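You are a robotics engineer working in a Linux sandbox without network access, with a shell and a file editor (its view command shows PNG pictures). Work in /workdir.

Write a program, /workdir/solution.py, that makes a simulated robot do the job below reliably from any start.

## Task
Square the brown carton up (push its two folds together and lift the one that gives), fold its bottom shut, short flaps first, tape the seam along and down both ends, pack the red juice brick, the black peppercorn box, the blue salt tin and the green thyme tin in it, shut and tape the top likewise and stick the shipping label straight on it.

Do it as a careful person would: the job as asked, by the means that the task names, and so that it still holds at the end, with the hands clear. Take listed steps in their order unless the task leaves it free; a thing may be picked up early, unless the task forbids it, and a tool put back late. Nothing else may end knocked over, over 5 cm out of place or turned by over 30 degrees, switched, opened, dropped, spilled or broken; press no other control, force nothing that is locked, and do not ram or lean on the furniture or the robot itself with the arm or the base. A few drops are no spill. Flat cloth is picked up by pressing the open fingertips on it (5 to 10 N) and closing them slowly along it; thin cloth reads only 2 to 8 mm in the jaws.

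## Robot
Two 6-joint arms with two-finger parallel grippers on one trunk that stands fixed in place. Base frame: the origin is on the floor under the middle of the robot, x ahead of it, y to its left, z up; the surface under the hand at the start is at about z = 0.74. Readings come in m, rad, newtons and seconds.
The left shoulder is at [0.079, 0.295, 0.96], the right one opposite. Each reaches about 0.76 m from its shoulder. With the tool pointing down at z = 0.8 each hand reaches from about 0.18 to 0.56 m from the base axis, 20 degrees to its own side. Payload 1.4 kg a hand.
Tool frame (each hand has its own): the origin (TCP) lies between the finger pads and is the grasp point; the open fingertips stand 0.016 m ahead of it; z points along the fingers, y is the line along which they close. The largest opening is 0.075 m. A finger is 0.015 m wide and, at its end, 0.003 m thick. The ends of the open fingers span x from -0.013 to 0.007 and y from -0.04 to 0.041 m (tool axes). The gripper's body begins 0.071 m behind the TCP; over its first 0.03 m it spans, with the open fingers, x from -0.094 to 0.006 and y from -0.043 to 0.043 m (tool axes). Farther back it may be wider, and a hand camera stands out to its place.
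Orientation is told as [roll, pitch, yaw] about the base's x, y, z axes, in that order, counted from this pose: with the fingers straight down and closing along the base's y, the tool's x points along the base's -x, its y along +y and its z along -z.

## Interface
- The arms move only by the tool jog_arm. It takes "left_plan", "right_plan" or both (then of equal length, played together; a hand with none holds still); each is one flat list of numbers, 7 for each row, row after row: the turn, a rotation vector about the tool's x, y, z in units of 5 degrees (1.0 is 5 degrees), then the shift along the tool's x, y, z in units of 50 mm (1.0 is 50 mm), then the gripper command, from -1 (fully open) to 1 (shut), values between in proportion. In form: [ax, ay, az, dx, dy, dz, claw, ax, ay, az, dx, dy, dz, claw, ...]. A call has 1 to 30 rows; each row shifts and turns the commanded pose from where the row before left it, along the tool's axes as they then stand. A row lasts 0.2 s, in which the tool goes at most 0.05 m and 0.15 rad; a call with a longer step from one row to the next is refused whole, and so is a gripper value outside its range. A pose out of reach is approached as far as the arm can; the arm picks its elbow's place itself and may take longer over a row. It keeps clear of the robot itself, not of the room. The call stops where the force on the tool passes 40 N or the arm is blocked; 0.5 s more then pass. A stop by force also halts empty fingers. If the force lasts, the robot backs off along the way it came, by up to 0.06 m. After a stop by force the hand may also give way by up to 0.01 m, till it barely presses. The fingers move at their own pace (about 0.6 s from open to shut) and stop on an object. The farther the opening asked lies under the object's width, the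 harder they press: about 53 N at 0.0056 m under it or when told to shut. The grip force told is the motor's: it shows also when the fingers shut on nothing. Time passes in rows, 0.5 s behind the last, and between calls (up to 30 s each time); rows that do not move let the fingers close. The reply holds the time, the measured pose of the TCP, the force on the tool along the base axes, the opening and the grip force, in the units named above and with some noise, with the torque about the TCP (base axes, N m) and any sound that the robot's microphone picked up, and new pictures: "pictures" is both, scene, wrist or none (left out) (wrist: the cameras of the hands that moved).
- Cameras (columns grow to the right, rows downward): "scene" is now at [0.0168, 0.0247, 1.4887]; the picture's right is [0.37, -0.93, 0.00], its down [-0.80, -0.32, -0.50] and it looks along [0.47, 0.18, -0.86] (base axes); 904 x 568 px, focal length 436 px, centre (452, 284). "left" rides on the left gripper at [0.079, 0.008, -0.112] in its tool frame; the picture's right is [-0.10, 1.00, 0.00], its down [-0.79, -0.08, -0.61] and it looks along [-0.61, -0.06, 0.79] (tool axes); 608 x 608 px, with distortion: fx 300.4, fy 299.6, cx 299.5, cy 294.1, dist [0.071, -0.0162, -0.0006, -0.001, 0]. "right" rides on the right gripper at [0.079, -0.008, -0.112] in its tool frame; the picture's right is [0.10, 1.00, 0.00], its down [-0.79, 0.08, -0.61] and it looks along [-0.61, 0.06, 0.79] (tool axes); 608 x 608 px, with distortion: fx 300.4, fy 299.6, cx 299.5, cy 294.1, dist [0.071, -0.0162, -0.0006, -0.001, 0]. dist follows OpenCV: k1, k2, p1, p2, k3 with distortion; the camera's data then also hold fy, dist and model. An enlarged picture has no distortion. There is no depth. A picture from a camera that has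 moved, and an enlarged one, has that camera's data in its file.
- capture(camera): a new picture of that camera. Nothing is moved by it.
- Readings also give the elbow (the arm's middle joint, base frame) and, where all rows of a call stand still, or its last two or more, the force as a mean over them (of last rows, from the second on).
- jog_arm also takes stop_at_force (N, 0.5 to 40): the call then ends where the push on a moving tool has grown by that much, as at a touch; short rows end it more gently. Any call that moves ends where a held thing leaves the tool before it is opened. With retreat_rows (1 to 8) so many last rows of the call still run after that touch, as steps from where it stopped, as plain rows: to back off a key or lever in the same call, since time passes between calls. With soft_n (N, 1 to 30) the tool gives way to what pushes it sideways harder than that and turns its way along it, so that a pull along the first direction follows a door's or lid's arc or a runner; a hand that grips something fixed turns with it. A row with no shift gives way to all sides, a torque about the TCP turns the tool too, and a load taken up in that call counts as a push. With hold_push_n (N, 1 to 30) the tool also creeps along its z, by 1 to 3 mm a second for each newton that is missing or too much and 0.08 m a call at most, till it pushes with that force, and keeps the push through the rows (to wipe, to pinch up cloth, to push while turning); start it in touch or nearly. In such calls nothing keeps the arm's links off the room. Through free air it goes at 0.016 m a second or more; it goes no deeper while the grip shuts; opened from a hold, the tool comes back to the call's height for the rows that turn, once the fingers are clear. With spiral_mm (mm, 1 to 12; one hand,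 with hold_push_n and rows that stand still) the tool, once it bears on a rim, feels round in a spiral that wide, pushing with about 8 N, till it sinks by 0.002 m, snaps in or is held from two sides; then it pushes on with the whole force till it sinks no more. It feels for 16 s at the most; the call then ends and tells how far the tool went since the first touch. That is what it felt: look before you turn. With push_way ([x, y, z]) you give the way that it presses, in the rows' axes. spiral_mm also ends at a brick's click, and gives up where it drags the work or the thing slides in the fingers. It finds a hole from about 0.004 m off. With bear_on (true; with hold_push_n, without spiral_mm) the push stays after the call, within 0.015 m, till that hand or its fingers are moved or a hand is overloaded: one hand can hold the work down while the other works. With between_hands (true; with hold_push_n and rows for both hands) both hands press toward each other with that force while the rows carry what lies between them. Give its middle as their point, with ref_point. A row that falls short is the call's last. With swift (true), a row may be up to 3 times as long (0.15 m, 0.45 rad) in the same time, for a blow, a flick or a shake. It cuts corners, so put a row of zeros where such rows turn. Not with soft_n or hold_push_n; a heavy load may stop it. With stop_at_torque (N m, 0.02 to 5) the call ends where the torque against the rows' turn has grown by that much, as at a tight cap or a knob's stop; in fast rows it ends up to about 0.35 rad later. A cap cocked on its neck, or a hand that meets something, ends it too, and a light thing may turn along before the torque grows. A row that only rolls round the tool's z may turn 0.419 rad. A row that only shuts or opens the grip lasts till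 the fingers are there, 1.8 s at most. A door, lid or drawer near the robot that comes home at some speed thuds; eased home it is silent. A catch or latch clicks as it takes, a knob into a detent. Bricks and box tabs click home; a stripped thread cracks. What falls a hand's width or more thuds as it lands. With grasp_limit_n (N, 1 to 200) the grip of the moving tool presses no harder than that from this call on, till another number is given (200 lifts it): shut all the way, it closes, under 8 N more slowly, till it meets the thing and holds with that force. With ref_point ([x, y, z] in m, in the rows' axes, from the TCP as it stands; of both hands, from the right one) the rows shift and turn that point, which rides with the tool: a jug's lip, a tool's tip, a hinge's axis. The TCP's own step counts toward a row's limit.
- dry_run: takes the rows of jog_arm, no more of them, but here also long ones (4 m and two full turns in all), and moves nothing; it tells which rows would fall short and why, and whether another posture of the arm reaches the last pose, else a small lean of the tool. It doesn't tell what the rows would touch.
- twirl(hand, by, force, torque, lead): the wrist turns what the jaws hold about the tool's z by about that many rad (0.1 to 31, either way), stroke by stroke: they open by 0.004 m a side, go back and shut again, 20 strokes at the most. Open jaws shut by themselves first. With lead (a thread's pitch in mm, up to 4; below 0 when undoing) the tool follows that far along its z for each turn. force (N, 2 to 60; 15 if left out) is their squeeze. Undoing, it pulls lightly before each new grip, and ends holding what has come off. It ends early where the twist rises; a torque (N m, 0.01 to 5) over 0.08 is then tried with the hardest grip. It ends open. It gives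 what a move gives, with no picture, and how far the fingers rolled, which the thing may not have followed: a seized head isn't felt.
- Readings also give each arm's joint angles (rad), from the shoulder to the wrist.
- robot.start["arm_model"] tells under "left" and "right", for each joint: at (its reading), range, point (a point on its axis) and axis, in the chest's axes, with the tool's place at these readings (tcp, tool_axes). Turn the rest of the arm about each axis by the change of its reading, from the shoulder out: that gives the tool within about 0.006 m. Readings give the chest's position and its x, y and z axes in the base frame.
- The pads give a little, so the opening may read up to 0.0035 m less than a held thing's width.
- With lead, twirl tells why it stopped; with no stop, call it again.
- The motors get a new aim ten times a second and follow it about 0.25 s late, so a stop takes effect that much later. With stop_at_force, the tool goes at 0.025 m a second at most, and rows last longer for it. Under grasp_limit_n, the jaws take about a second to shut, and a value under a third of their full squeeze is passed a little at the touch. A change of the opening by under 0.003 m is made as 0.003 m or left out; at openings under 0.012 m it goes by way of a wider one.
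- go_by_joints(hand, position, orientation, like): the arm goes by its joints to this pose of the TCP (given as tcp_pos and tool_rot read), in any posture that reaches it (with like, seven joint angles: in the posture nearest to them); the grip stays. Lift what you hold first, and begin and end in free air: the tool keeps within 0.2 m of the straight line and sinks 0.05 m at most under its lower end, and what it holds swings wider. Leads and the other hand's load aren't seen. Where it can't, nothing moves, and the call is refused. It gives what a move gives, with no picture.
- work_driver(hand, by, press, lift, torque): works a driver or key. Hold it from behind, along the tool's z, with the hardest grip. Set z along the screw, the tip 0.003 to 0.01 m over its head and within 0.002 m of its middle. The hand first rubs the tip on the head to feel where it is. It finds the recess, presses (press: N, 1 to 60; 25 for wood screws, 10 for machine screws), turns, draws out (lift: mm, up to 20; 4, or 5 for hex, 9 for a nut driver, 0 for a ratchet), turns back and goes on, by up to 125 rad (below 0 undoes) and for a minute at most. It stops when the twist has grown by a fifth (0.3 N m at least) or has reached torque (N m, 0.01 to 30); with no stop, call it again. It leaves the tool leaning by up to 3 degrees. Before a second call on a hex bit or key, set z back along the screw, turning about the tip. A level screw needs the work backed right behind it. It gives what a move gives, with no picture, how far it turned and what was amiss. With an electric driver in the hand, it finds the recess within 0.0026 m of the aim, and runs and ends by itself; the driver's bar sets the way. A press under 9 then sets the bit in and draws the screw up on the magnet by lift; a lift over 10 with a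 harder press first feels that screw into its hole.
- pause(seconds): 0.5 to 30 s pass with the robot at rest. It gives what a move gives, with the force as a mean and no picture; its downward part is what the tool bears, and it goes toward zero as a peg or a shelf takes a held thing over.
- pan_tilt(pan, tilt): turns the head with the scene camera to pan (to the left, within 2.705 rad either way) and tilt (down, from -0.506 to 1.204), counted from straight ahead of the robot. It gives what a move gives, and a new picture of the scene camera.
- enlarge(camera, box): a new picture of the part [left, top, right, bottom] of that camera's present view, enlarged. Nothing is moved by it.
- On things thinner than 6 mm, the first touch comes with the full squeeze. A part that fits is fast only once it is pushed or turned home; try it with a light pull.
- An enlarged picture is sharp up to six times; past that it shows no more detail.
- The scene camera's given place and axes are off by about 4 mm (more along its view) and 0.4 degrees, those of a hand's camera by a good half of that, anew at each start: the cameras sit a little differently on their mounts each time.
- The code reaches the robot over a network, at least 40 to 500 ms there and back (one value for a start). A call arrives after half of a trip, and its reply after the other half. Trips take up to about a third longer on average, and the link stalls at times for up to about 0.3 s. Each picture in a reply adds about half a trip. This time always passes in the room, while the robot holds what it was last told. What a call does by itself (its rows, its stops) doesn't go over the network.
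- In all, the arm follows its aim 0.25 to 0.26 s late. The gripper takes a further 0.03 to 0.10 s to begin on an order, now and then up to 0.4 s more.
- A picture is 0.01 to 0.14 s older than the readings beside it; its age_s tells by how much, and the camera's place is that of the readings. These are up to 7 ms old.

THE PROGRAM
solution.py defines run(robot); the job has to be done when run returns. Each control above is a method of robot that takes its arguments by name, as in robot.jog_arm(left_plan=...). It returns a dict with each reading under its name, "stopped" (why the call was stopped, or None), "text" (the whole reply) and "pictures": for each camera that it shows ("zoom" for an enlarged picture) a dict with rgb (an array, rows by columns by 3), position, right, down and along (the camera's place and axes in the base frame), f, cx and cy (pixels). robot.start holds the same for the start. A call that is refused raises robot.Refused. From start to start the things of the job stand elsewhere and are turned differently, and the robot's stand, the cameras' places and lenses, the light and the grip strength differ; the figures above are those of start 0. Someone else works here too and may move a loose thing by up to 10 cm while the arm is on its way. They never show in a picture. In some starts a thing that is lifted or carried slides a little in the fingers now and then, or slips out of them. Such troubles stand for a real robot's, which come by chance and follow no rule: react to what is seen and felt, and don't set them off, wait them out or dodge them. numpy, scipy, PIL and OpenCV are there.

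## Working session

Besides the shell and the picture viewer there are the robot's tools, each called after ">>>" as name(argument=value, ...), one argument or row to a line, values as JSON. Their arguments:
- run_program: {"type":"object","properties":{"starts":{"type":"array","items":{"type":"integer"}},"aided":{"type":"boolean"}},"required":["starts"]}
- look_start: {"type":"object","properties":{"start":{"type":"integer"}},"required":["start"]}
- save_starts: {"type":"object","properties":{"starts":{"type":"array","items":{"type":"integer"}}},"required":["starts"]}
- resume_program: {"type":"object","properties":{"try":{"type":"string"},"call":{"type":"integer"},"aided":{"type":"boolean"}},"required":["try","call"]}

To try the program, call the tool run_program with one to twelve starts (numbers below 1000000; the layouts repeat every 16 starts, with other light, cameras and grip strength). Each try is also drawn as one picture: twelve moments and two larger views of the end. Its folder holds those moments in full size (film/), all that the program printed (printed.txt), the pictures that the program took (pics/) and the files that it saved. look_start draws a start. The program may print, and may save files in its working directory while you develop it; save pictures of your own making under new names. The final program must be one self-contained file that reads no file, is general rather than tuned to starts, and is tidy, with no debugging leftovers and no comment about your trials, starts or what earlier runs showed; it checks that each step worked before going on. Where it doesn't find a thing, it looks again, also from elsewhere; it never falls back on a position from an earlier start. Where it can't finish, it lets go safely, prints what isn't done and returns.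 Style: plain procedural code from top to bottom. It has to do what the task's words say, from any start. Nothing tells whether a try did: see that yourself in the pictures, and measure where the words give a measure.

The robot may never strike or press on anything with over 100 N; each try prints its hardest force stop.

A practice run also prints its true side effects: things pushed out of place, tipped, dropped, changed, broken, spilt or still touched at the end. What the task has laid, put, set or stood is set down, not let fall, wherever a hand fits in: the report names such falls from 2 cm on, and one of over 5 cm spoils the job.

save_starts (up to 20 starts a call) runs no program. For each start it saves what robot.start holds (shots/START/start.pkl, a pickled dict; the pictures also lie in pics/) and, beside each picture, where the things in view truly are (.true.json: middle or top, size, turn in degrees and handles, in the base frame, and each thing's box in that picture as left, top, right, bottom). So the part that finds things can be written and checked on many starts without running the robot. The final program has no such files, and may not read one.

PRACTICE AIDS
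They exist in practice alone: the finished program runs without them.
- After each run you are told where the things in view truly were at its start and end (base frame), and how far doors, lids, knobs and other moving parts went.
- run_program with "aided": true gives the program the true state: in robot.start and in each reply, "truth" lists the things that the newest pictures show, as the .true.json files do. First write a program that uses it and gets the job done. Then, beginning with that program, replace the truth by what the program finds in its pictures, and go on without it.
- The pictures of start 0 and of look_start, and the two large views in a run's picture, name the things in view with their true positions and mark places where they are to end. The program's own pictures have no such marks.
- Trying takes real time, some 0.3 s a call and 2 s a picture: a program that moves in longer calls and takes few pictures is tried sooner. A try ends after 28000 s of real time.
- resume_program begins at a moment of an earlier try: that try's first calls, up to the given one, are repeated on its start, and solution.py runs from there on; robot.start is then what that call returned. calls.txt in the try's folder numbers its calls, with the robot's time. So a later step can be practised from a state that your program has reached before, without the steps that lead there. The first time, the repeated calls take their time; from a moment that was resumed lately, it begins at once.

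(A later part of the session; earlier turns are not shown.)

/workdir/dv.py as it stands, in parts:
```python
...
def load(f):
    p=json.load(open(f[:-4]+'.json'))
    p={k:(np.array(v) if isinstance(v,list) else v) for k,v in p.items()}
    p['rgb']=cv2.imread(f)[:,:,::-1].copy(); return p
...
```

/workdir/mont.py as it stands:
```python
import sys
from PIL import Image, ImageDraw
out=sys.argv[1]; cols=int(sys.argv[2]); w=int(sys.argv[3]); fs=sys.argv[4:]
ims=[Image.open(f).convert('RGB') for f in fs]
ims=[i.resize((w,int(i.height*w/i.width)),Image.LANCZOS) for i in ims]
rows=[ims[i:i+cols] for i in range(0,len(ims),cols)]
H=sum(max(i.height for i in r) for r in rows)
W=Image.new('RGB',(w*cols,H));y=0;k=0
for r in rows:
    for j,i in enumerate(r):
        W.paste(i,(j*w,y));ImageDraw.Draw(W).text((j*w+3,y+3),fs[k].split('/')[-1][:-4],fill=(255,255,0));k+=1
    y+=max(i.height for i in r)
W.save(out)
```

```bash
cd /workdir && cat job1.py; echo ------; cat x8.py; echo -----; cat gun0.py; echo ----; cat dev.py; echo ----; cat b.sh l.sh m.sh; cat mk.py; cat mock.py
```

```text
# ---- the carton
def carton_boxes(): return panels(S['K'], S['skew'], S['flaps'])
def set_carton(K, skew, flaps):
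    S.update(K=K, skew=skew, flaps=np.array(flaps, float)); S['things']['carton'] = carton_boxes()
def stages(states):
    """The carton's boards, each with a frame for every one of these states."""
    return [(np.array([b[0] for b in same]), same[0][1]) for same in zip(*[panels(*state) for state in states])]
def resting(K, skew, flaps):
    """The carton's frame, moved up or down till its lowest corner is on the table."""
    return shifted(K, (TABLE - min(at(T, CORNERS * half)[:, 2].min() for T, half in panels(K, skew, flaps))) * Z)
def sheet():
    """The frame of the lying carton's front wall: x toward the top flaps, y toward the left fold."""
    K = S['K']; p = at(K, V(np.cos(S['skew']), -np.sin(S['skew']), 0) * WIDTH / 2)
    return frame(rz(heading(K[:3, 2])), V(p[0], p[1], TABLE))
def scene(point, half=None):
    """A picture from the head, turned to the point; with half, enlarged to that many metres round it."""
    pic = look('scene')
    if half is None: return pic
    u = pixel(pic, point); r = half * pic['M'][0, 0] / norm(point - pic['T'][:3, 3]); h, w = pic['hidden'].shape; r = V(r * w / h, r)
    u = np.clip(u, r, V(w, h) - r)
    return view('scene', call('enlarge', camera='scene', box=[int(a) for a in np.r_[u - r, u + r]])['pictures']['zoom'])
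def measure(skew=3 * D, flaps=8 * D, place=0.02, turn=10 * D):
    """Look at the carton where it rests, and fit its place, skew and flaps, each within about that much of what is expected."""
    K, was = S['K'], S['flaps']; pics = [scene(K[:3, 3], 0.2)]
    lying = abs(K[2, 1]) > 0.7
    def state(x):
        a, f = S['skew'] + x[3], was + x[4:].reshape(2, 4); T = frame(rz(x[2]) @ K[:3, :3], K[:3, 3] + V(x[0], x[1], 0))
        if lying: T[2, 3] = TABLE + BOARD + np.sin(a) * WIDTH / 2
        return T, a, f
    spread = np.r_[place, place, turn, skew, np.broadcast_to(flaps, (2, 4)).ravel()]
    fits = [fit_outline(pics, lambda x: panels(*state(x)), V(0, 0, 0, s * skew, *[0] * 8), spread, (48, 32, 16, 8, 5)) for s in (0, -1, 1)]
    x, share = max(fits, key=lambda f: f[1])[:2]
    set_carton(*state(x))
    report('measured %.2f' % share, pics[0])  # dev
    return share
def notch(angle, dip, toward, camera, x=0.0, width=0.032):
    """The pose in which the open fingertips straddle the lying carton's right fold when its walls stand at this angle."""
    dip = np.clip(angle + 22 * D, dip * D, 68 * D); T = tool(90 - dip / D, toward, camera, 0 * Z); a = max(angle, dip)
    fold = V(x, -LENGTH / 2 - WIDTH * np.cos(angle) - BOARD * np.sin(angle), BOARD + WIDTH * np.sin(angle) - BOARD * np.cos(angle))
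    deep = min(width * np.cos(dip) / np.sin(a), (fold[2] + 0.002) / np.sin(dip))
    return shifted(T, fold + deep * V(0, np.cos(a), -np.sin(a)) + np.sign(T[2, 1]) * T[:3, 1] * width / 2)
def lying(C, skew): return flat_frame(*C[:2, 3], heading(C[:3, 0]), skew)
def bend_walls(angle):
    """Push the two folds together, and press the walls on over to this angle, from which they spring back."""
    C = sheet(); A = C[:3, :3]; skew = S['skew']; turn = 100 * D; angles = np.linspace(min(skew, 90 * D), turn, int(max(turn - skew, 0) / (13 * D)) + 2); rest = angle - 44 * D
    lean = lambda a: max(3, a / D - 50); y = LENGTH / 2 + 0.004
    stops = ways(lambda t, x: [tool(lean(skew), t, -90, x, y + 0.011 + z * np.tan(lean(skew) * D), z) for z in (0.06, 0)] + [tool(lean(a), t, -90, x, y, 0.001) for a in angles] + [tool(lean(turn), t, -90, x, y + 0.1, 0.12)],
                 (-90, -75, -105, -60), (0, -0.015, -0.03))
    folds = ways(lambda *way: [shifted(notch(skew, *way), V(0, -0.045, 0.04))] + [notch(a, *way) for a in [skew, *angles, *np.linspace(turn + 6 * D, angle, 4), angle - 15 * D, angle - 30 * D, rest]],
                 (42, 48, 54, 60), (90, 80, 100, 70, 110), (90, -90))
    def plan(shift):
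        G = shifted(C, A @ shift); frames = np.array([C, C] + [G] * (len(angles) + 1))
        yield G, min([clearance(panels(lying(G, a), a)) for a in (skew, 60 * D, turn, angle)] + [inside(at(G, CORNERS * V(0.06, 0.105, 0)))]) / 0.015
        yield pick('left', frames, stops, 0.015, width=0, touch=['table', 'carton'], skip=['arm'], carton=stages([(lying(T, a), a) for T, a in zip(frames, [skew, skew, *angles, turn])]))
        yield pick('right', np.array([*frames] + [G] * 6), folds, 0.015, width=0.032, touch=['table'], skip=['carton', 'arm'])
    shifts = [V(x, y, 0) for x in (0, -0.03, -0.06, 0.03) for y in np.arange(-0.13, 0.02, 0.026)]
    shift, rating = search(lambda s: (r for _, r in plan(s)), shifts, norm(np.array(shifts)))
    G, (above, down, *stop, away), (near, first, *arc) = [p for p, _ in plan(shift)]; P('shift', shift)
    def squeeze(L, R, force, weight, speed=0.08):
        across = L[:3, 3] - R[:3, 3]; F = force * unit(across)
        play({'left': bear('left', L, -F * V(1, 1, 0) - weight * Z), 'right': bear('right', R, F)}, speed)
        loc(G, round(force, 1))  # dev
        return dot(tip('left') - tip('right') - across, unit(across))
    travel('left', above, 0); go('left', shifted(down, 0.009 * Z)); push('left', down, -4 * Z)
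    travel('right', near, 0.032); go('right', shifted(first, -0.03 * A[:, 1]), first, speed=0.06)
    squeeze(shifted(stop[0], -A @ shift), first, 4, 3, 0.03); loose, more = squeeze(stop[0], arc[0], 5, 3, 0.05), 0
    for L, R, a in zip(stop[1:], arc[1:], angles[1:]):
        while squeeze(L, R, min(13, 30 * norm(L[:3, 3] - R[:3, 3]) / np.sin(a)) + more, 3) - loose > 0.003 + 0.012 * np.sin(a):
            more += 2.5
            if more > 8: raise Failed('the walls do not give')
        more = max(0, more - 2.5)
    arc = arc[len(stop):]
    play({'left': bear('left', stop[-1], -2 * A[:, 1]), 'right': bear('right', arc[0], A @ V(0, 2.5, -12))}, 0.08)
    loc(G, 'down')  # dev
    go('left', shifted(stop[-1], A @ V(0, 0.02, 0.02)), away)
    loc(G, 'left off')  # dev
    for T, f in zip(arc[1:], (11, 10, 10, 4, 2, 0)):
        push('right', T, A @ V(0, 0.2, -1) * f)
        loc(G, np.round(at(inv(G), T[:3, 3]), 3))  # dev
    go('right', shifted(arc[-1], A @ V(0, -0.06, 0.05)))
    set_carton(lying(G, rest), rest, S['flaps'])
def pinch(half, side, slant, along, flip):
    """A pose in a flap's frame with the jaws on its corner, slanted from along the hinge toward the hinge."""
    z = V(-side * np.cos(slant * D), -np.sin(slant * D), 0)
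    return frame(axes(z, np.cross(z, Z) * flip), V(side * (half - 0.018 - along), FLAP / 2 - 0.018, 0) + 0.012 * z)
def upper_end(K): return int(K[2, 2] > 0)
def carry_ways(goal, end, n=7):
    """The carton's way to this frame, and the best pinch of each hand on each flap of one end."""
    K = S['K']; shape = S['skew'], S['flaps']; boards = panels(np.eye(4), *shape)
    path = [K] + [shifted(resting(between(K, goal, t), *shape), 0.02 * Z) for t in np.linspace(0, 1, n)] + [goal]
    room = min([clearance(panels(T, *shape)) for T in path[1::2]] + [inside(at(goal, CORNERS * V(0.065, 0.04, 0.03)))]) / 0.02
    frames = np.array([K] + path + [goal]); moving = stages([(T, *shape) for T in frames]); back = frame(np.eye(3), -0.05 * Z)
    for k in range(4 + 4 * end, 8 + 4 * end):
        F, half = boards[k]
        options = ways(lambda *way: [F @ pinch(half[0], *way) @ T for T in [back] + [np.eye(4)] * len(path) + [back]], (1, -1), (45, 60, 30, 75, 15, 90, 0, 105, -15), (0, 0.025, 0.05), (1, -1))
        for hand in HANDS:
            poses, rating = pick(hand, frames, options, 0.012, width=0.03, skip=['arm'], carton=moving[:k] + moving[k + 1:])
            yield min(room, rating) - 0.1 * (S['flaps'][end, k % 4] > -20 * D), hand, k, poses
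def move_carton(goals, prices, end):
    """Pinch a flap of one end, and carry the carton to one of these frames."""
    goal, rating = search(lambda G: [max(w[0] for w in carry_ways(G, end))], goals, prices)
    rating, hand, k, (near, grip, *way, down, off) = max(carry_ways(goal, end), key=lambda w: w[0])
    P('move', hand, k, np.round(goal[:3, 3], 3), heading(goal[:3, 0]) / D, rating)  # dev
    travel(hand, near, 0.04); go(hand, grip, speed=0.06); servo(hand, grip); jaws(hand, 0)
    loc(np.eye(4), 'pinched')  # dev
    for T in way:
        go(hand, T)
        loc(np.eye(4), 'carry')  # dev
    go(hand, down, speed=0.05); servo(hand, down); jaws(hand, 0.03)
    loc(np.eye(4), 'down')  # dev
    go(hand, off, speed=0.06); set_carton(goal, S['skew'], S['flaps'])
def standing(x, y, turn, end):
    """The frame of the carton standing with this end up."""
    return resting(frame(rz(turn) @ rx(np.pi * (1 - end)), V(x, y, 1)), S['skew'], S['flaps'])
def hinge(K, i):
    """The frame at the middle of an upper flap's hinge: x inward, z up."""
    T, half = panels(K, S['skew'])[i]
    return frame(rz(heading(-T[:3, 2])), T[:3, 3] + half[1] * Z)
def on_flap(angle, pitch, roll, camera, side, r, width):
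    """The pose, in a hinge's frame, in which the outer finger's pad bears on the flap at this angle; the fingers lean inward by pitch, along the hinge by roll."""
    R = ry(-pitch * D) @ rx(roll * D) @ aim_axes(0, 0, camera * D)
    return frame(R, r * V(np.sin(angle), 0, np.cos(angle)) + BOARD / 2 * V(-np.cos(angle), 0, np.sin(angle)) + side * Y + np.sign(R[0, 1]) * R[:, 1] * width / 2)
def turned(flaps, end, angles):
    flaps = flaps.copy()
    for i, a in angles.items(): flaps[end, i] = a
    return flaps
def sweep(hand, K, i, states, width, r, pitches, rolls, sides, other=None, away=V(-0.04, 0, 0.07)):
    """The best way for this hand's outer pad to follow an upper flap through these states of the flaps, and its rating."""
    angles = [f[upper_end(K), i] for f in states]
    def way(pitch, roll, side, camera):
        T = [on_flap(a, p, roll, camera, side, r, width) for a, p in zip(angles, np.linspace(*pitch, len(angles)))]
        return [shifted(T[0], V(-0.03, 0, 0.015))] + T + [shifted(T[-1], away)]
    moving = stages([(K, S['skew'], f) for f in [states[0], *states, states[-1]]])
    return pick(hand, hinge(K, i), ways(way, pitches, rolls, sides, (90, -90)), 0.008, width=width, touch=['carton'], tips=12, skip=['arm'] * (other is None), carton=moving,
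                other=None if other is None else ik(OTHER[hand], other)[0])
def sides(K, flaps): return sorted(flaps, key=lambda i: -hinge(K, i)[1, 3])
def states(flaps, end, which, *rows): return [turned(flaps, end, dict(zip(which, np.array(row) * D))) for row in rows]
def follow(K, jobs, steps, hold=None):
    """Let each hand lead its flap through these states; a job is the flap, the way, the jaws' opening and the force."""
    end = upper_end(K)
    for k, f in enumerate(steps):
        aims = {}
        for hand, (i, W, width, force) in jobs.items():
            H = hinge(K, i); F = H[:3, :3] @ V(np.cos(f[end, i]), 0, -np.sin(f[end, i])) * min(force, 1 + 2 * k)
            aims[hand] = bear(hand, W[k + 1], F, -np.sign(W[k + 1][:3, 1] @ H[:3, 0]) * Y * width / 2)
            if hold is not None: aims[OTHER[hand]] = bear(OTHER[hand], hold, -F * V(1, 1, 0) - 7 * Z)
        play(aims, 0.07)
        loc(K, 'fold')  # dev
        if max(norm(felt(hand)) for hand in jobs) > 16: raise Failed('a flap is stuck')
def ends(K): return sorted((1, 3), key=lambda i: hinge(K, i)[0, 3])
ROLLS = (0, 15, -15, 30, -30, 45, -45)
def crease_ways(K, flaps):
    end = upper_end(K); near, far = ends(K); side = (2 * end - 1) * 0.09 * (np.pi / 2 - S['skew'])
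    steps = [turned(flaps, end, {i: flaps[end, i] + t * (85 * D - flaps[end, i]) for i in (near, far)}) for t in np.linspace(0, 1, 6)]
    R, rating = sweep('right', K, far, steps, 0.03, 0.058, [(p, q) for p in (15, 0, -15, -30) for q in (15, 0)], ROLLS, [side]); yield R, rating, steps
    L, rating = sweep('left', K, near, steps, 0.03, 0.058, [(p, p) for p in (40, 50, 30)], ROLLS, [side], R[-3:-1]); yield L, rating, steps
def crease_short_flaps():
    """Push both short flaps in at once, which also holds the carton square."""
    K = S['K']; end = upper_end(K); near, far = ends(K); (R, _, steps), (L, _, _) = crease_ways(K, S['flaps'])
    travel('right', R[0], 0.03); travel('left', L[0], 0.03)
    follow(K, {'left': (near, L, 0.03, 5), 'right': (far, R, 0.03, 5)}, steps)
    play({'left': bear('left', L[[-3, -4, -1]]), 'right': bear('right', R[[-3, -4, -1]])}, 0.08)
    set_carton(K, 87 * D, turned(steps[-1], end, {near: 48 * D, far: 48 * D}))
def locking_ways(K, flaps):
    end = upper_end(K); near, far = ends(K); long = sides(K, (0, 2))[0]; a, b = flaps[end, [near, far]] / D
    steps = states(flaps, end, (near, far), (a, b), (65, b + 3), (80, b + 10), (92, 68), (92, 82), (92, 92))
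    way = np.sign(hinge(K, far)[:3, 1] @ hinge(K, long)[:3, 0])
    R, rating = sweep('right', K, far, steps, 0.075, 0.067, [(p, 0) for p in (0, -15)], -way * V(20, 25, 15, 10), [way * 0.025], away=0.1 * Z); yield R, rating, steps
    L, rating = sweep('left', K, near, steps, 0.03, 0.05, [(p, p) for p in (45, 55, 35)], ROLLS, way * V(0.012, 0.022), R[-3:-1]); yield L, rating, steps
    steps = [turned(steps[-1], end, {long: a}) for a in np.linspace(flaps[end, long], 75 * D, 7)]
    L, rating = sweep('left', K, long, steps, 0.035, 0.055, [(p, p) for p in (45, 55, 35, 20)], ROLLS, (0, 0.015, -0.015), R[-2]); yield L, rating, steps
def lock_short_flaps():
    """Hold both short flaps down with the right hand's open fingers, and fold a long flap over them."""
    K = S['K']; end = upper_end(K); near, far = ends(K); long = sides(K, (0, 2))[0]
    (R, _, short), (L, _, _), (M, _, first) = locking_ways(K, S['flaps'])
    travel('right', R[0], 0.075); travel('left', L[0], 0.03); servo('right', shifted(R[1], hinge(K, far)[:3, :3] @ V(-0.008, 0, 0.008)))
    follow(K, {'left': (near, L, 0.03, 5), 'right': (far, R, 0.075, 3)}, short)
    push('right', R[-2], -7 * Z); go('left', L[-1]); set_carton(K, S['skew'], first[0])
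    loc(K, 'held')  # dev
    call('capture', camera='right')  # dev
    travel('left', M[0], 0.035); follow(K, {'left': (long, M, 0.035, 5)}, first, R[-2])
    go('right', R[-1]); park('right'); H = hinge(K, long)[:3, :3]
    push('left', shifted(M[-2], H @ V(0.002, 0, -0.016)), -8 * Z)
    loc(K, 'over')  # dev
    go('left', M[-2], M[-3], M[-1])
    set_carton(K, S['skew'], turned(short[-1], end, {long: 40 * D, near: 86 * D, far: 86 * D}))
def shutting_ways(K, flaps):
    end = upper_end(K); left, right = sides(K, (0, 2))
    steps = [turned(flaps, end, {left: a}) for a in np.linspace(flaps[end, left], 90 * D, 4)]
    L, rating = sweep('left', K, left, steps, 0.02, 0.05, [(p, 10) for p in (25, 10)], (0, 12, -12, 24, -24), (0, -0.02, 0.02, -0.04, 0.04)); yield L, rating, steps
    steps = [turned(steps[-1], end, {right: a}) for a in np.linspace(flaps[end, right], 90 * D, 7)]
    R, rating = sweep('right', K, right, steps, 0.03, 0.052, [(p, p) for p in (45, 55, 35)], ROLLS, (0, 0.015, -0.015, 0.03, -0.03), L[-2]); yield R, rating, steps
def shut_long_flaps():
    """Hold the carton by the long flap that is down, and fold the other."""
    K = S['K']; end = upper_end(K); left, right = sides(K, (0, 2)); (L, _, first), (R, _, second) = shutting_ways(K, S['flaps'])
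    travel('left', L[0], 0.02); follow(K, {'left': (left, L, 0.02, 7)}, first); set_carton(K, S['skew'], second[0])
    travel('right', R[0], 0.03); follow(K, {'right': (right, R, 0.03, 6)}, second, L[-2])
    go('right', R[-3], R[-4], R[-1]); go('left', L[-3], L[-4], L[-1])
    set_carton(K, S['skew'], turned(second[-1], end, {left: 45 * D, right: 45 * D}))
------
def run(robot):
    st=prepare(robot)
    if st=='creased':
        lock_short_flaps();park('left');measure(flaps=10*D);mark('locked');st='locked'
    if st=='locked':
        shut_long_flaps();park('left');park('right');measure(flaps=10*D);mark('shut');st='shut'
    if st=='shut':
        G0=true_frame('red tape gun');G=frame(rz(88*D),V(0.44,-0.28,G0[2,3]))
        take(G0,grip_frame(0,0));put(G);park('right');snap()
        G=true_frame('red tape gun') if abs(TR['red tape gun']['yaw']-88)<30 else G;take(G,grip_frame(1,15*D));snap();mark('gun')
-----
def grip_frame(flip,g,xg=-0.05):
    z=V(np.sin(g),0,-np.cos(g));return frame(axes(z,X if flip else -X),V(xg,-0.017,0)+z*0.018)
def gun_at(r,psi,beta):
    t=level(psi);x=-np.sin(beta)*t-np.cos(beta)*Z;y=-np.cos(beta)*t+np.sin(beta)*Z;R=np.column_stack([x,y,np.cross(x,y)])
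    return frame(R,r-R@ROLLER)
def gun(tag):
    g=truth().get('red tape gun');G=pose('right')@inv(S['grip']);E=inv(G)
    P('   gun',tag,'off',(np.round(at(E,g['centre'])*1e3),g['yaw'],g['tilt']) if g else None,'| model',round(heading(G[:3,0])/D),round(np.arccos(G[2,2])/D),'beta',round(np.arcsin(G[2,1])/D),'roller',np.round(at(G,ROLLER),3),'F',np.round(felt('right',at(inv(S['grip']),ROLLER)),1),'o',opening('right'))
def take(G,grip):
    T=G@grip;S['grip']=grip;S['things'].pop('red tape gun',0)
    travel('right',shifted(T,0.07*Z),0.06);go('right',T);servo('right',T);jaws('right',0);carry('right',inv(grip),GUN_BALLS);gun('taken')
    go('right',shifted(T,0.08*Z));gun('lifted')
def put(G):
    T=G@S['grip'];travel('right',shifted(T,0.08*Z),speed=0.15);go('right',shifted(T,0.01*Z));servo('right',shifted(T,0.002*Z));gun('down');jaws('right',0.06);carry('right',None,None);gun('let go');go('right',shifted(pose('right'),0.08*Z))
----
def loc(C,tag):
    show(tag);P('      ',*['%s %s %s'%(h[0],np.round(at(inv(C),tip(h)),3),np.round(C[:3,:3].T@felt(h),1)) for h in HANDS])
def report(tag,pic=None):
    T,h=S['things']['carton'][0]
    P('  ==',tag,'front wall',np.round(T[:3,3],3),'K',np.round(S['K'][:3,3],3),'long axis %.1f skew %.1f'%(heading(S['K'][:3,0])/D,S['skew']/D),np.round(S['flaps']/D).astype(int).tolist());show()
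    if pic is not None:
        im=np.ascontiguousarray(pic['rgb'].astype(np.uint8)[:,:,::-1]);im[pic['hidden']>0,0]=140
        for u in outline(pic,carton_boxes())[3]: cv2.circle(im,tuple(int(a) for a in u),1,(255,255,0),-1)
        cv2.imwrite('fit_%03d.png'%S['n'],im)
----
# b.sh xfile [run mark]
python mk.py lib2.py see1.py gun0.py job1.py dev.py "$@"
R=$(ls -d runs/* | tail -1); echo $R; grep -v '^#[0-9]* t=[0-9.]* .*o=0.0[0-9]* *$' $R/log.txt | tail -${1:-80}; tail -3 $R/printed.txt
# m.sh cols width pattern [tail n]: montage of last run's pictures
R=$(ls -d runs/* | tail -1); F=$(ls $R/pics/*.png | grep -v '/000_' | grep -E "$3" | tail -${4:-12}); [ -n "$F" ] && python mont.py v/a.png $1 $2 $F
import sys,pickle,base64,zlib,glob
files=[a for a in sys.argv[1:] if a.endswith('.py')];rest=[a for a in sys.argv[1:] if not a.endswith('.py')]
src=''.join(open(f).read() for f in files)
if rest:
    d=glob.glob('runs/'+rest[0]+'*')[0];m=pickle.load(open(d+'/marks.pkl','rb'))[rest[1]]
    src+='\nSTATE=%r\n'%((rest[1],base64.b64encode(zlib.compress(m))),);print(d,'call',pickle.loads(m)[0]['n'])
open('solution.py','w').write(src)
import sys,pickle,json,numpy as np,os,copy
src=open('solution.py').read();G={'__name__':'sol'};exec(src,G)
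from scipy.spatial.transform import Rotation as Rot
s=int(sys.argv[1])
class Mock:
    class Refused(Exception): pass
    def __init__(self):
        self.start=pickle.load(open(f'shots/{s}/start.pkl','rb'));T={}
        f=f'runs/007_start{s}/truth.pkl'
        if os.path.exists(f):
            for l in pickle.load(open(f,'rb')):
                for t in (l if isinstance(l,list) else l['truth']): T[t['name']]=t
        for c in ['scene','left','right']:
            for t in json.load(open(f'shots/{s}/pics/000_{c}.true.json'))['things']: T[t['name']]=t
        l=T['shipping label'];a=np.radians(l['yaw']+90);T.setdefault('red tape gun',dict(name='red tape gun',centre=list(G['rz'](a)@[-0.096,-0.581,-0.046]+l['centre']),yaw=l['yaw']+100,tilt=0,size=[.3,.12,.058]))
        self.start['truth']=list(T.values());self.start['stopped']=None;self.start['text']=''
        for p in self.start['pictures'].values():
            for k in ('position','right','down','along'): p[k]=np.array(p[k])
        self.r=dict(self.start);self.worst=1
    def jog_arm(self,**kw):
        r=dict(self.r)
        for h in ('left','right'):
            if h+'_plan' in kw:
                rows=np.reshape(kw[h+'_plan'],(-1,7));p=np.array(r[h+'_tcp_pos']);R=Rot.from_euler('xyz',r[h+'_tool_rot']).as_matrix()@G['DOWN']
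                assert np.linalg.norm(rows[:,:3],axis=1).max()*5*np.pi/180<=0.15 and np.linalg.norm(rows[:,3:6],axis=1).max()<=1,rows
                for w in rows: p=p+R@w[3:6]*0.05;R=R@G['expm'](w[:3]*5*np.pi/180)
                r[h+'_tcp_pos']=p;r[h+'_tool_rot']=Rot.from_matrix(R@G['DOWN']).as_euler('xyz');r[h+'_opening']=(1-rows[-1,6])*0.0375
        r['t']+=0.2*len(rows)+0.7;self.r=r;return r
    def __getattr__(self,n):
        def f(**kw):
            r=dict(self.r);r['pictures']=dict(self.start['pictures'],zoom=self.start['pictures']['scene']);return r
        return f
G['fit_outline']=lambda pics,shape,x,*a,**k:(x,1,None,None)
G['felt']=lambda *a,**k:np.zeros(3);G['joints']=lambda h:G['S']['aim'][h] if 'aim' in G['S'] else G['ideal_joints'](h,G['reading'](h))[0]
G['run'](Mock())
```

```bash
cd /workdir && ls runs/056_start6 runs/056_start6/pics | head -40; cat job1_old.py | head -120; ls runs | tr '\n' ' '
```

```text
runs/056_start6:
calls.txt
film
film.png
fit_196.png
fit_215.png
log.txt
marks.pkl
pics
printed.txt
solution.py

runs/056_start6/pics:
208_zoom.json
208_zoom.png
222_right.json
222_right.png
237_scene.json
237_scene.png
238_zoom.json
238_zoom.png
257_scene.json
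257_scene.png
258_zoom.json
258_zoom.png
273_scene.json
273_scene.png
280_scene.json
280_scene.png
# ---- the carton
def carton_boxes(): return panels(S['K'], S['skew'], S['flaps'])
def set_carton(K, skew, flaps):
    S.update(K=K, skew=skew, flaps=np.array(flaps, float)); S['things']['carton'] = carton_boxes()
def resting(K, skew, flaps):
    """The carton's frame, moved up or down till its lowest corner is on the table."""
    return shifted(K, (TABLE - min(at(T, CORNERS * half)[:, 2].min() for T, half in panels(K, skew, flaps))) * Z)
def sheet():
    """The frame of the lying carton's front wall: x toward the top flaps, y toward the left fold."""
    K = S['K']; p = at(K, V(np.cos(S['skew']), -np.sin(S['skew']), 0) * WIDTH / 2)
    return frame(rz(heading(K[:3, 2])), V(p[0], p[1], TABLE))
def scene(point, half=None):
    """A picture from the head, turned to the point; with half, enlarged to that many metres round it."""
    pic = look('scene')
    if half is None: return pic
    u = pixel(pic, point); r = half * pic['M'][0, 0] / norm(point - pic['T'][:3, 3]); h, w = pic['hidden'].shape; r = V(r * w / h, r)
    u = np.clip(u, r, V(w, h) - r)
    return view('scene', call('enlarge', camera='scene', box=[int(a) for a in np.r_[u - r, u + r]])['pictures']['zoom'])
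def measure(skew=3 * D, flaps=8 * D, place=0.02, turn=10 * D):
    """Look at the carton where it rests, and fit its place, skew and flaps, each within about that much of what is expected."""
    K, was = S['K'], S['flaps']; pics = [scene(K[:3, 3], 0.2)]
    lying = abs(K[2, 1]) > 0.7
    def state(x):
        a, f = S['skew'] + x[3], was + x[4:].reshape(2, 4); T = frame(rz(x[2]) @ K[:3, :3], K[:3, 3] + V(x[0], x[1], 0))
        if lying: T[2, 3] = TABLE + BOARD + np.sin(a) * WIDTH / 2
        return T, a, f
    spread = np.r_[place, place, turn, skew, np.broadcast_to(flaps, (2, 4)).ravel()]
    fits = [fit_outline(pics, lambda x: panels(*state(x)), V(0, 0, 0, s * skew, *[0] * 8), spread, (48, 32, 16, 8, 5)) for s in (0, -1, 1)]
    x, share = max(fits, key=lambda f: f[1])[:2]
    set_carton(*state(x))
    report('measured %.2f' % share, pics[0])  # dev
    return share
def slide_flat(goal):
    """Drag the flat carton under the open fingertips till its front wall has this frame."""
    C = sheet(); turn = wrap(heading(goal[:3, 0]) - heading(C[:3, 0]))
    def grip(hand_turn, y, z): return frame(aim_axes(0, 0, hand_turn * D), V(0, y, z))
    mk = lambda c, y: [T @ grip(c, y, z) for T, z in ((C, 0.05), (C, 0.01), (between(C, goal, 0.5), 0.01), (goal, 0.01), (goal, 0.05))]
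    up, down, *way, off = mk(*choose('right', mk, range(0, 360, 30), (-0.075, -0.11, -0.14), width=0.07, touch=['table', 'carton'], cost=lambda c, y: -y * 0.01))
    travel('right', up, 0.07); go('right', shifted(down, -0.008 * Z)); push('right', down, -7 * Z)
    push('right', [between(down, way[-1], t) for t in np.linspace(0, 1, 9)[1:]], -7 * Z + 3 * unit(way[-1][:3, 3] - down[:3, 3] + 1e-6))
    push('right', way[-1], -3 * Z); go('right', off)
    set_carton(goal @ inv(C) @ S['K'], S['skew'], S['flaps'])
def notch(C, angle, dip, toward, camera, x=0.0, width=0.025):
    """The pose in which the open fingertips straddle the lying carton's right fold when its walls stand at this angle."""
    dip = max(dip * D, 0.4 * angle); yaw = heading(C[:3, 0]); R = aim_axes(np.pi / 2 - dip, yaw + toward * D, yaw + (toward + camera) * D); a = max(angle, dip)
    fold = V(x, -LENGTH / 2 - WIDTH * np.cos(angle) - BOARD * np.sin(angle), BOARD + WIDTH * np.sin(angle) - BOARD * np.cos(angle))
    deep = min(width * np.cos(dip) / np.sin(a), (fold[2] + 0.002) / np.sin(dip))
    return frame(R, at(C, fold + deep * V(0, np.cos(a), -np.sin(a))) + np.sign(R[2, 1]) * R[:, 1] * width / 2)
def open_carton():
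    """Raise the back flap, pin the front flap under it, and lift the right fold."""
    C = sheet(); A = C[:3, :3]; yaw = heading(A[:, 0]); spot = lambda R, *p: frame(R, at(C, *p))
    mk = lambda l, t: [spot(aim_axes(l * D, yaw + t * D, yaw + (t + 90) * D), *p) for p in ((-0.155, -0.13, 0.04), (-0.155, -0.13, 0), (-0.1, -0.13, 0.06), (-0.06, -0.07, 0.004))]
    RL = mk(*choose('left', mk, (48, 44), (0, -10, -20), width=0, touch=['table'], skip=['arm', 'carton'], cost=lambda l, t: -(l + t / 2) * 1e-4))[0][:3, :3]
    mk = lambda l, t, c: [spot(aim_axes(l * D, yaw + t * D, yaw + (t + c) * D), -0.012, -0.165, z) for z in (0.05, 0.011)]
    up, down = mk(*choose('right', mk, (15, 30), range(60, 121, 30), range(0, 360, 30), width=0, touch=['table', 'carton'], force=-14 * Z - 3 * A[:, 0], other=bear('left', [spot(RL, -0.09, -0.13, 0.065), spot(RL, -0.06, -0.07, 0.01)], 6 * A[:, 0]), cost=lambda l, t, c: l * 1e-4, enough=0.025))
    travel('right', up, 0); go('right', shifted(down, -0.008 * Z)); push('right', down, -12 * Z)
    travel('left', spot(RL, -0.145, -0.13, 0.04), 0)
    go('left', spot(RL, -0.145, -0.13, -0.004), speed=0.05); loc(C, 'table')
    go('left', spot(RL, -0.135, -0.13, -0.001), spot(RL, -0.118, -0.13, -0.001), speed=0.025); anchor = tip('right')
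    play({'left': bear('left', frame(RL, tip('left')), 4 * A[:, 0]), 'right': bear('right', down, -14 * Z - 3 * A[:, 0])}, 0.06); e = at(inv(C), tip('left')) - (tip('right') - anchor) @ A
    loc(C, 'edge')  # dev
    moved = lambda: (tip('right') - anchor) * V(1, 1, 0)
    for a in V(10, 20, 30, 42, 55) * D:
        servo('left', shifted(spot(RL, e[0] + FLAP * (1 - np.cos(a)) + 0.003, -0.13, e[2] + FLAP * np.sin(a) + 0.003), moved()), limit=9)
        loc(C, 'flap')  # dev
    for p in ((-0.098, -0.1, 0.036), (-0.08, -0.07, 0.016), (-0.064, -0.07, 0.003)): servo('left', shifted(spot(RL, *p), moved()), limit=7)
    pin = frame(RL, tip('left')); push('left', pin, -8 * Z); push('left', pin, -16 * Z); C = shifted(C, moved()); go('right', shifted(pose('right'), 0.05 * Z))
    loc(C, 'pinned')  # dev
    low = -np.sign(RL[2, 1]) * Y
    def wedge(w): push('left', shifted(pin, -RL @ low * w / 2), -16 * Z, point=low * w / 2, widths={'left': w})
    for w in (0.02, 0.04, 0.06): wedge(w)
    loc(C, 'wedged')  # dev
    def mk(d, t, c):
        arc = [notch(C, a * D, d, t, c, -0.02) for a in (10, 20, 30, 40, 50)]
        return [shifted(arc[0], A @ V(0, -0.03, 0.06)), shifted(arc[0], A @ V(0, -0.03, 0.003))] + arc
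    up, down, *arc = mk(*choose('right', mk, (42, 48, 54, 60), range(70, 111, 10), (90, -90), width=0.025, touch=['table'], skip=['carton'], cost=lambda d, t, c: (abs(t - 90) + d) * 1e-4, enough=0.015))
    travel('right', up, 0.025); go('right', down, arc[0], speed=0.05)
    loc(C, 'under')  # dev
    for T in arc[1:]:
        push('right', T, A @ V(0, 5, 4))
        loc(C, 'lift')  # dev
    wedge(0)
    go('right', arc[-2], arc[-3], shifted(arc[-3], A @ V(0, -0.045, 0)), shifted(arc[-3], A @ V(0, -0.06, 0.05)))
    push('left', pin, 0 * Z); go('left', up_from(pin))
    flaps = np.zeros((2, 4)); flaps[0, 2] = -30 * D
    set_carton(flat_frame(*at(C, 0.012, 0.005, 0)[:2], yaw, 20 * D), 20 * D, flaps)
def up_from(T): return shifted(T, 0.015 * Z - 0.09 * T[:3, 2] * V(1, 1, 0.6))
def bend_walls(angle, shift):
    """Push the two folds together till the walls stand at this angle; the left fold moves to the right by shift meanwhile."""
    C = sheet(); A = C[:3, :3]; yaw = heading(A[:, 0]); skew = S['skew']
    angles = np.linspace(skew, 110 * D, 7); slid = [shifted(C, -A[:, 1] * shift * s) for s in (np.cos(skew) - np.cos(angles)) / (np.cos(skew) - np.cos(110 * D))]
    def mk(l, t, c):
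        R = aim_axes(l * D, yaw + t * D, yaw + (t + c) * D)
        return [frame(R, at(C, 0, LENGTH / 2 + 0.015, z)) for z in (0.06, 0.003)] + [frame(R, at(G, 0, LENGTH / 2 + 0.003, 0.003)) for G in slid]
    up, down, *stop = mk(*choose('left', mk, (48, 44), range(-105, -59, 15), (90, -90), width=0, touch=['table'], skip=['carton', 'arm'], cost=lambda l, t, c: (abs(t + 90) - l) * 1e-4, enough=0.015))
    mk = lambda *way: [shifted(notch(C, skew, *way), A @ V(0, -0.045, 0.04))] + [notch(G, a, *way) for G, a in zip(slid + slid[-1:], [*angles, angle])]
    way = choose('right', mk, (42, 48, 54), range(70, 111, 10), (90, -90), width=0.025, touch=['table'], skip=['carton', 'arm'], cost=lambda d, t, c: (abs(t - 90) + d) * 1e-4, enough=0.015); near, *arc, last = mk(*way)
    travel('left', up, 0); go('left', shifted(down, -0.006 * Z)); push('left', stop[0], -3 * Z)
    travel('right', near, 0.025); go('right', shifted(arc[0], -0.03 * A[:, 1]), arc[0])
    loc(C, 'set')  # dev
    for L, R, a in zip(stop, arc, angles):
        F = (4 if a == skew else min(11, 6.3 * norm(L[:3, 3] - R[:3, 3]) / np.sin(a) / 0.25)) * unit(L[:3, 3] - R[:3, 3])
        play({'left': bear('left', L, -F * V(1, 1, 0) - 3 * Z), 'right': bear('right', R, F)}, 0.08)
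        loc(C, round(a / D))  # dev
    G = slid[-1]; F = A @ V(0, 3, -11)
    play({'left': bear('left', stop[-1], -3 * A[:, 1] - 2 * Z), 'right': bear('right', notch(G, 115 * D, *way), F)}, 0.08)
    loc(C, 'down')  # dev
    go('left', shifted(stop[-1], A @ V(0, 0.02, 0.02)), shifted(stop[-1], A @ V(0, 0.11, 0.11)))
    loc(C, 'left off')  # dev
    for a in np.linspace(115 * D, angle, 4)[1:]:
        push('right', notch(G, a, *way), A @ V(0, 2, -9))
        loc(C, (round(a / D), np.round(notch(G, a, *way)[2, 3] - TABLE, 3)))  # dev
    rest = 0.7 * (angle - 15 * D)
    for a, f in ((angle - 15 * D, 6), (angle - 30 * D, 3), (rest, 0)):
        push('right', notch(G, a, *way), A @ V(0, 0.2, -1) * f)
        loc(C, 'back')  # dev
    go('right', shifted(notch(G, rest, *way), A @ V(0, -0.06, 0.05)))
    set_carton(flat_frame(*G[:2, 3], yaw, rest), rest, S['flaps'])
002_start5 003_start5 004_start5 005_start5 006_start7 007_start0 007_start1 007_start10 007_start11 007_start2 007_start3 007_start4 007_start5 007_start6 007_start7 007_start8 007_start9 008_start11 009_start1 010_start6 011_start6 012_start6 013_start6 014_start6 015_start6 016_start6 017_start6 018_start21 018_start27 018_start6 019_start6 020_start6 021_start6 022_start6 023_start6 024_start6 025_start6 026_start6 027_start6 028_start6 029_start6 030_start6 031_start6 032_start6 033_start6 034_start6 035_start6 036_start6 037_start6 038_start6 039_start6 040_start6 041_start6 042_start6 043_start6 044_start6 045_start6 046_start6 047_start6 048_start6 049_start6 050_start6 051_start6 052_start6 053_start6 054_start6 055_start6 056_start6 
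```

```bash
cd /workdir && cat shots/6/pics/000_scene.true.json | python -c "
import json,sys
d=json.load(sys.stdin)
for k,v in d.items():
    if k!='things': print(k,v)
for t in d['things']: print(t)
"
```

```text
time_s 0.0
{'name': 'brown carton', 'centre': [0.505, 0.1, 0.742], 'size': [0.21, 0.106, 0.004], 'yaw': -90.0, 'tilt': 0, 'foot_top_z': [0.74, 0.743]}
{'name': 'red juice brick', 'centre': [0.398, 0.269, 0.758], 'size': [0.085, 0.048, 0.036], 'yaw': 2.0, 'tilt': 0, 'foot_top_z': [0.74, 0.776], 'box': [359, 299, 396, 346]}
{'name': 'brown carton inside', 'top': [0.458, 0.1, 0.818], 'size': [0.198, 0.138], 'yaw': -90.0}
{'name': 'black peppercorn box', 'centre': [0.41, 0.37, 0.755], 'size': [0.068, 0.044, 0.03], 'yaw': 0.0, 'tilt': 0, 'foot_top_z': [0.74, 0.77], 'box': [317, 292, 349, 327]}
{'name': 'blue salt tin', 'centre': [0.594, 0.443, 0.76], 'size': [0.052, 0.052, 0.04], 'yaw': -133.0, 'tilt': 0, 'foot_top_z': [0.74, 0.78], 'box': [329, 223, 350, 244]}
{'name': 'green thyme tin', 'centre': [0.488, 0.39, 0.759], 'size': [0.046, 0.046, 0.038], 'yaw': -179.0, 'tilt': 0, 'foot_top_z': [0.74, 0.778], 'box': [343, 281, 352, 289]}
{'name': 'shipping label', 'centre': [0.65, 0.3, 0.815], 'size': [0.076, 0.114, 0.0], 'yaw': -90.0, 'tilt': 0, 'foot_top_z': [0.814, 0.816], 'box': [376, 194, 423, 235]}
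{'name': 'brown carton back bottom flap', 'centre': [0.414, -0.05, 0.751], 'handles': [[0.384, -0.084, 0.751]], 'moves': 'turns', 'axis': [0.0, -1.0, 0.0], 'pivot': [0.452, -0.05, 0.751], 'now': 0.0, 'shut_open': [90.0, 0.0], 'box': [479, 332, 588, 382]}
{'name': 'brown carton front bottom flap', 'centre': [0.414, 0.1, 0.742], 'handles': [[0.384, 0.134, 0.742]], 'moves': 'turns', 'axis': [0.0, 1.0, 0.0], 'pivot': [0.452, 0.1, 0.742], 'now': 0.0, 'shut_open': [90.0, 0.0], 'box': [407, 331, 507, 366]}
{'name': 'brown carton left bottom flap', 'centre': [0.418, 0.13, 0.748], 'handles': [[0.388, 0.106, 0.749]], 'moves': 'turns', 'axis': [0.0, -1.0, 0.03], 'pivot': [0.456, 0.13, 0.748], 'now': 0.0, 'shut_open': [90.0, 0.0], 'box': [407, 309, 483, 355]}
{'name': 'brown carton right bottom flap', 'centre': [0.418, -0.08, 0.744], 'handles': [[0.388, -0.056, 0.744]], 'moves': 'turns', 'axis': [0.0, 1.0, -0.03], 'pivot': [0.456, -0.08, 0.744], 'now': -0.0, 'shut_open': [90.0, 0.0]}
{'name': 'brown carton back wall', 'centre': [0.505, -0.05, 0.751], 'moves': 'turns', 'axis': [-1.0, 0.0, 0.0], 'pivot': [0.505, -0.155, 0.749], 'now': 178.0, 'shut_open': [90.0, 0.0], 'box': [535, 292, 593, 347]}
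{'name': 'brown carton left wall', 'centre': [0.505, 0.13, 0.748], 'moves': 'turns', 'axis': [-1.0, 0.0, 0.0], 'pivot': [0.505, 0.055, 0.749], 'now': 2.0, 'shut_open': [90.0, 0.0], 'box': [416, 272, 462, 315]}
{'name': 'brown carton back top flap', 'centre': [0.596, -0.05, 0.751], 'handles': [[0.626, -0.05, 0.751]], 'moves': 'turns', 'axis': [0.0, 1.0, 0.0], 'pivot': [0.558, -0.05, 0.751], 'now': 0.0, 'shut_open': [90.0, 0.0], 'box': [535, 270, 585, 301]}
{'name': 'brown carton left top flap', 'centre': [0.592, 0.13, 0.748], 'handles': [[0.622, 0.13, 0.748]], 'moves': 'turns', 'axis': [0.0, 1.0, -0.03], 'pivot': [0.554, 0.13, 0.748], 'now': 0.0, 'shut_open': [90.0, 0.0], 'box': [431, 248, 484, 278]}
{'name': 'brown carton front top flap', 'centre': [0.596, 0.1, 0.742], 'handles': [[0.626, 0.1, 0.742]], 'moves': 'turns', 'axis': [0.0, -1.0, 0.0], 'pivot': [0.558, 0.1, 0.742], 'now': 0.0, 'shut_open': [90.0, 0.0]}
```

View /workdir/runs/056_start6/pics/280_scene.png

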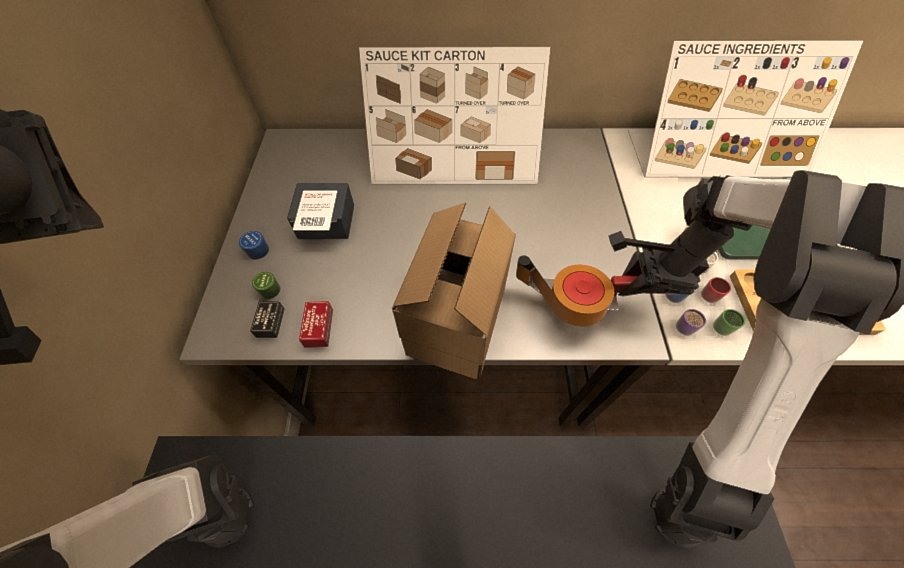

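```bash
cd /workdir && tail -30 runs/056_start6/log.txt; ls v; ls runs/020_start6/pics runs/021_start6/pics
```

```text
   T  ([0.393, -0.081, 0.869], -17.0, 90) bbf:53 fbf:42 lbf:88
MARK shut 215
#216 t=336.8 r p=[ 0.5062 -0.3108  0.8252] F=[ 0.   0.3 -1.3] o=0.0603
#217 t=338.4 r p=[ 0.5096 -0.3093  0.7624] F=[-0.2  0.1 -3.7] o=0.0603
#218 t=339.5 r p=[ 0.5041 -0.3071  0.7566] F=[ 0.1  0.1 -5.6] o=0.0603
#219 t=340.4 r p=[ 0.5035 -0.3065  0.7557] F=[ 0.6 -0.1 -7.1] o=0.0603
#220 t=341.7 r p=[ 0.5045 -0.3049  0.7524] F=[ 0.8 -0.1 -6.2] o=0.0218
   gun taken off (array([ 8., -2., -1.]), 9.0, 0) | model 10 1 beta 0 roller [ 0.699 -0.304  0.767] F [ 5.9 -0.1 -6.3] o 0.0218
#221 t=343.5 r p=[ 0.4946 -0.3069  0.8067] F=[1.7 0.4 8.3] o=0.0218
   gun lifted off (array([ 9., -1., -4.]), 9.0, 3) | model 10 4 beta 1 roller [ 0.69  -0.306  0.812] F [-4.3  0.3  7.3] o 0.0218
#222 t=346.4 r p=[ 0.4501 -0.3352  0.8169] F=[0.3 2.2 5.9] o=0.0218
#223 t=347.9 r p=[ 0.4521 -0.3354  0.758 ] F=[-0.   1.2  1.7] o=0.0218
#224 t=348.8 r p=[ 0.4555 -0.332   0.7539] F=[0.  1.5 1.3] o=0.0218
#225 t=349.8 r p=[ 0.456  -0.331   0.7537] F=[-0.1  1.7  1.1] o=0.0218
   gun down off (array([ 8.,  2., -1.]), 87.0, 1) | model 88 0 beta 0 roller [ 0.496 -0.141  0.771] F [-0.3  0.6  1.2] o 0.0218
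#226 t=351.3 r p=[ 0.4568 -0.3285  0.7527] F=[-0.3  1.1  1.6] o=0.0599
   gun let go off (array([ 7.,  3., -2.]), 87.0, 0) | model 88 1 beta 0 roller [ 0.497 -0.138  0.772] F [-0.5 -0.1  1.2] o 0.0599
#227 t=352.8 r p=[ 0.4536 -0.328   0.8227] F=[-0.3  0.8  4.3] o=0.0599
#228 t=356.5 r p=[ 0.3197 -0.3758  1.1375] F=[-1.2  0.2  1.7] o=0.0599
   T  ([0.393, -0.081, 0.869], -17.0, 90) bbf:53 fbf:42 lbf:88
#230 t=360.0 r p=[ 0.4566 -0.3182  0.8254] F=[ 0.1  1.  -1.3] o=0.0599
#231 t=361.5 r p=[ 0.4553 -0.3187  0.7559] F=[ 0.1  1.2 -1.6] o=0.0599
#232 t=362.4 r p=[ 0.4516 -0.3167  0.7494] F=[ 0.   0.8 -0.7] o=0.0599
#233 t=363.4 r p=[ 0.4518 -0.3163  0.7498] F=[-0.   0.4 -0.1] o=0.0599
#234 t=364.7 r p=[ 0.4535 -0.3162  0.7497] F=[-0.2  0.2  0.2] o=0.0218
   gun taken off (array([-1.,  2.,  2.]), 86.0, 0) | model 87 0 beta 0 roller [ 0.497 -0.132  0.768] F [-0.1 -0.   0.2] o 0.0218
#235 t=366.4 r p=[ 0.447  -0.3229  0.8115] F=[-0.6 -0.6  7.7] o=0.0218
   gun lifted off (array([-1.,  2.,  0.]), 87.0, 3) | model 87 3 beta 2 roller [ 0.491 -0.138  0.82 ] F [-1.1 -2.9  3.8] o 0.0218
   T  ([0.393, -0.081, 0.869], -17.0, 90) 
MARK gun 236
a.png
all0.png
all1.png
b.png
cal.pkl
runs/020_start6/pics:
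102_scene.json
102_scene.png

runs/021_start6/pics:
103_scene.json
103_scene.png
116_scene.json
116_scene.png
117_zoom.json
117_zoom.png
129_scene.json
129_scene.png
130_zoom.json
130_zoom.png
141_scene.json
141_scene.png
142_zoom.json
142_zoom.png
151_left.json
151_left.png
153_left.json
153_left.png
155_scene.json
155_scene.png
156_zoom.json
156_zoom.png
158_scene.json
158_scene.png
159_zoom.json
159_zoom.png
161_scene.json
161_scene.png
162_zoom.json
162_zoom.png
164_scene.json
164_scene.png
165_zoom.json
165_zoom.png
166_left.json
166_left.png
```

```bash
cd /workdir && python mont.py v/a.png 3 500 runs/021_start6/pics/117_zoom.png runs/021_start6/pics/130_zoom.png runs/021_start6/pics/142_zoom.png; python - <<'E'
import cv2
im=cv2.imread('runs/056_start6/pics/280_scene.png')[230:350,490:720]
cv2.imwrite('v/b.png',cv2.resize(im,None,fx=4,fy=4,interpolation=cv2.INTER_CUBIC))
E
```

```text
(no output)
```

View /workdir/v/a.png

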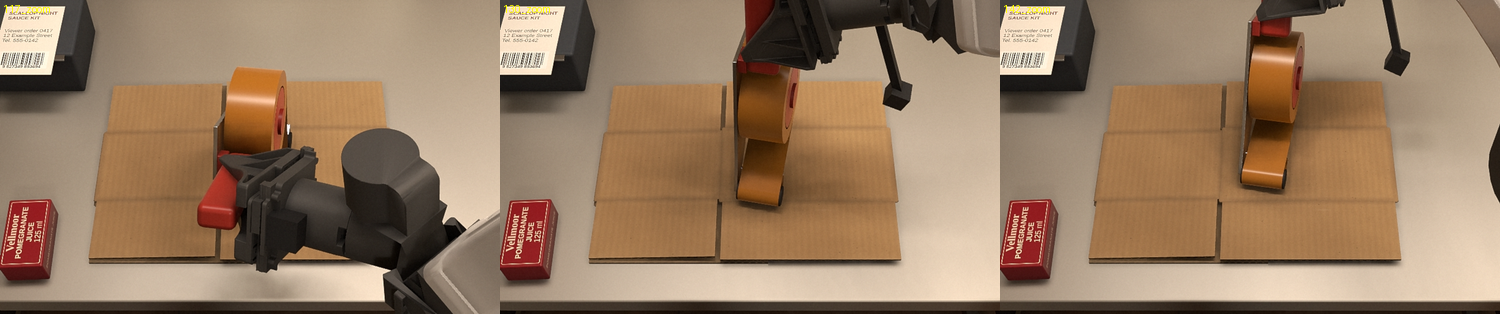

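```bash
cd /workdir && ls runs/00[2-9]*/pics/*zoom*.png runs/01[0-1]*/pics/*zoom*.png | head -40; ls runs/008*/pics runs/009*/pics
```

```text
runs/003_start5/pics/004_zoom.png
runs/003_start5/pics/005_zoom.png
runs/003_start5/pics/006_zoom.png
runs/003_start5/pics/007_zoom.png
runs/004_start5/pics/003_zoom.png
runs/004_start5/pics/005_zoom.png
runs/005_start5/pics/005_zoom.png
runs/005_start5/pics/010_zoom.png
runs/005_start5/pics/016_zoom.png
runs/005_start5/pics/021_zoom.png
runs/005_start5/pics/028_zoom.png
runs/005_start5/pics/031_zoom.png
runs/005_start5/pics/035_zoom.png
runs/010_start6/pics/009_zoom.png
runs/011_start6/pics/010_zoom.png
runs/008_start11/pics:
000_left.json
000_left.png
000_right.json
000_right.png
000_scene.json
000_scene.png
001_scene.json
001_scene.png
014_scene.json
014_scene.png
018_scene.json
018_scene.png
022_scene.json
022_scene.png
025_scene.json
025_scene.png
027_scene.json
027_scene.png
033_scene.json
033_scene.png

runs/009_start1/pics:
000_left.json
000_left.png
000_right.json
000_right.png
000_scene.json
000_scene.png
001_scene.json
001_scene.png
012_scene.json
012_scene.png
022_scene.json
022_scene.png
034_scene.json
034_scene.png
```

```bash
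cd /workdir && python mont.py v/a.png 3 600 runs/003_start5/pics/00[4-7]_zoom.png runs/004_start5/pics/00[35]_zoom.png
```

```text
(no output)
```

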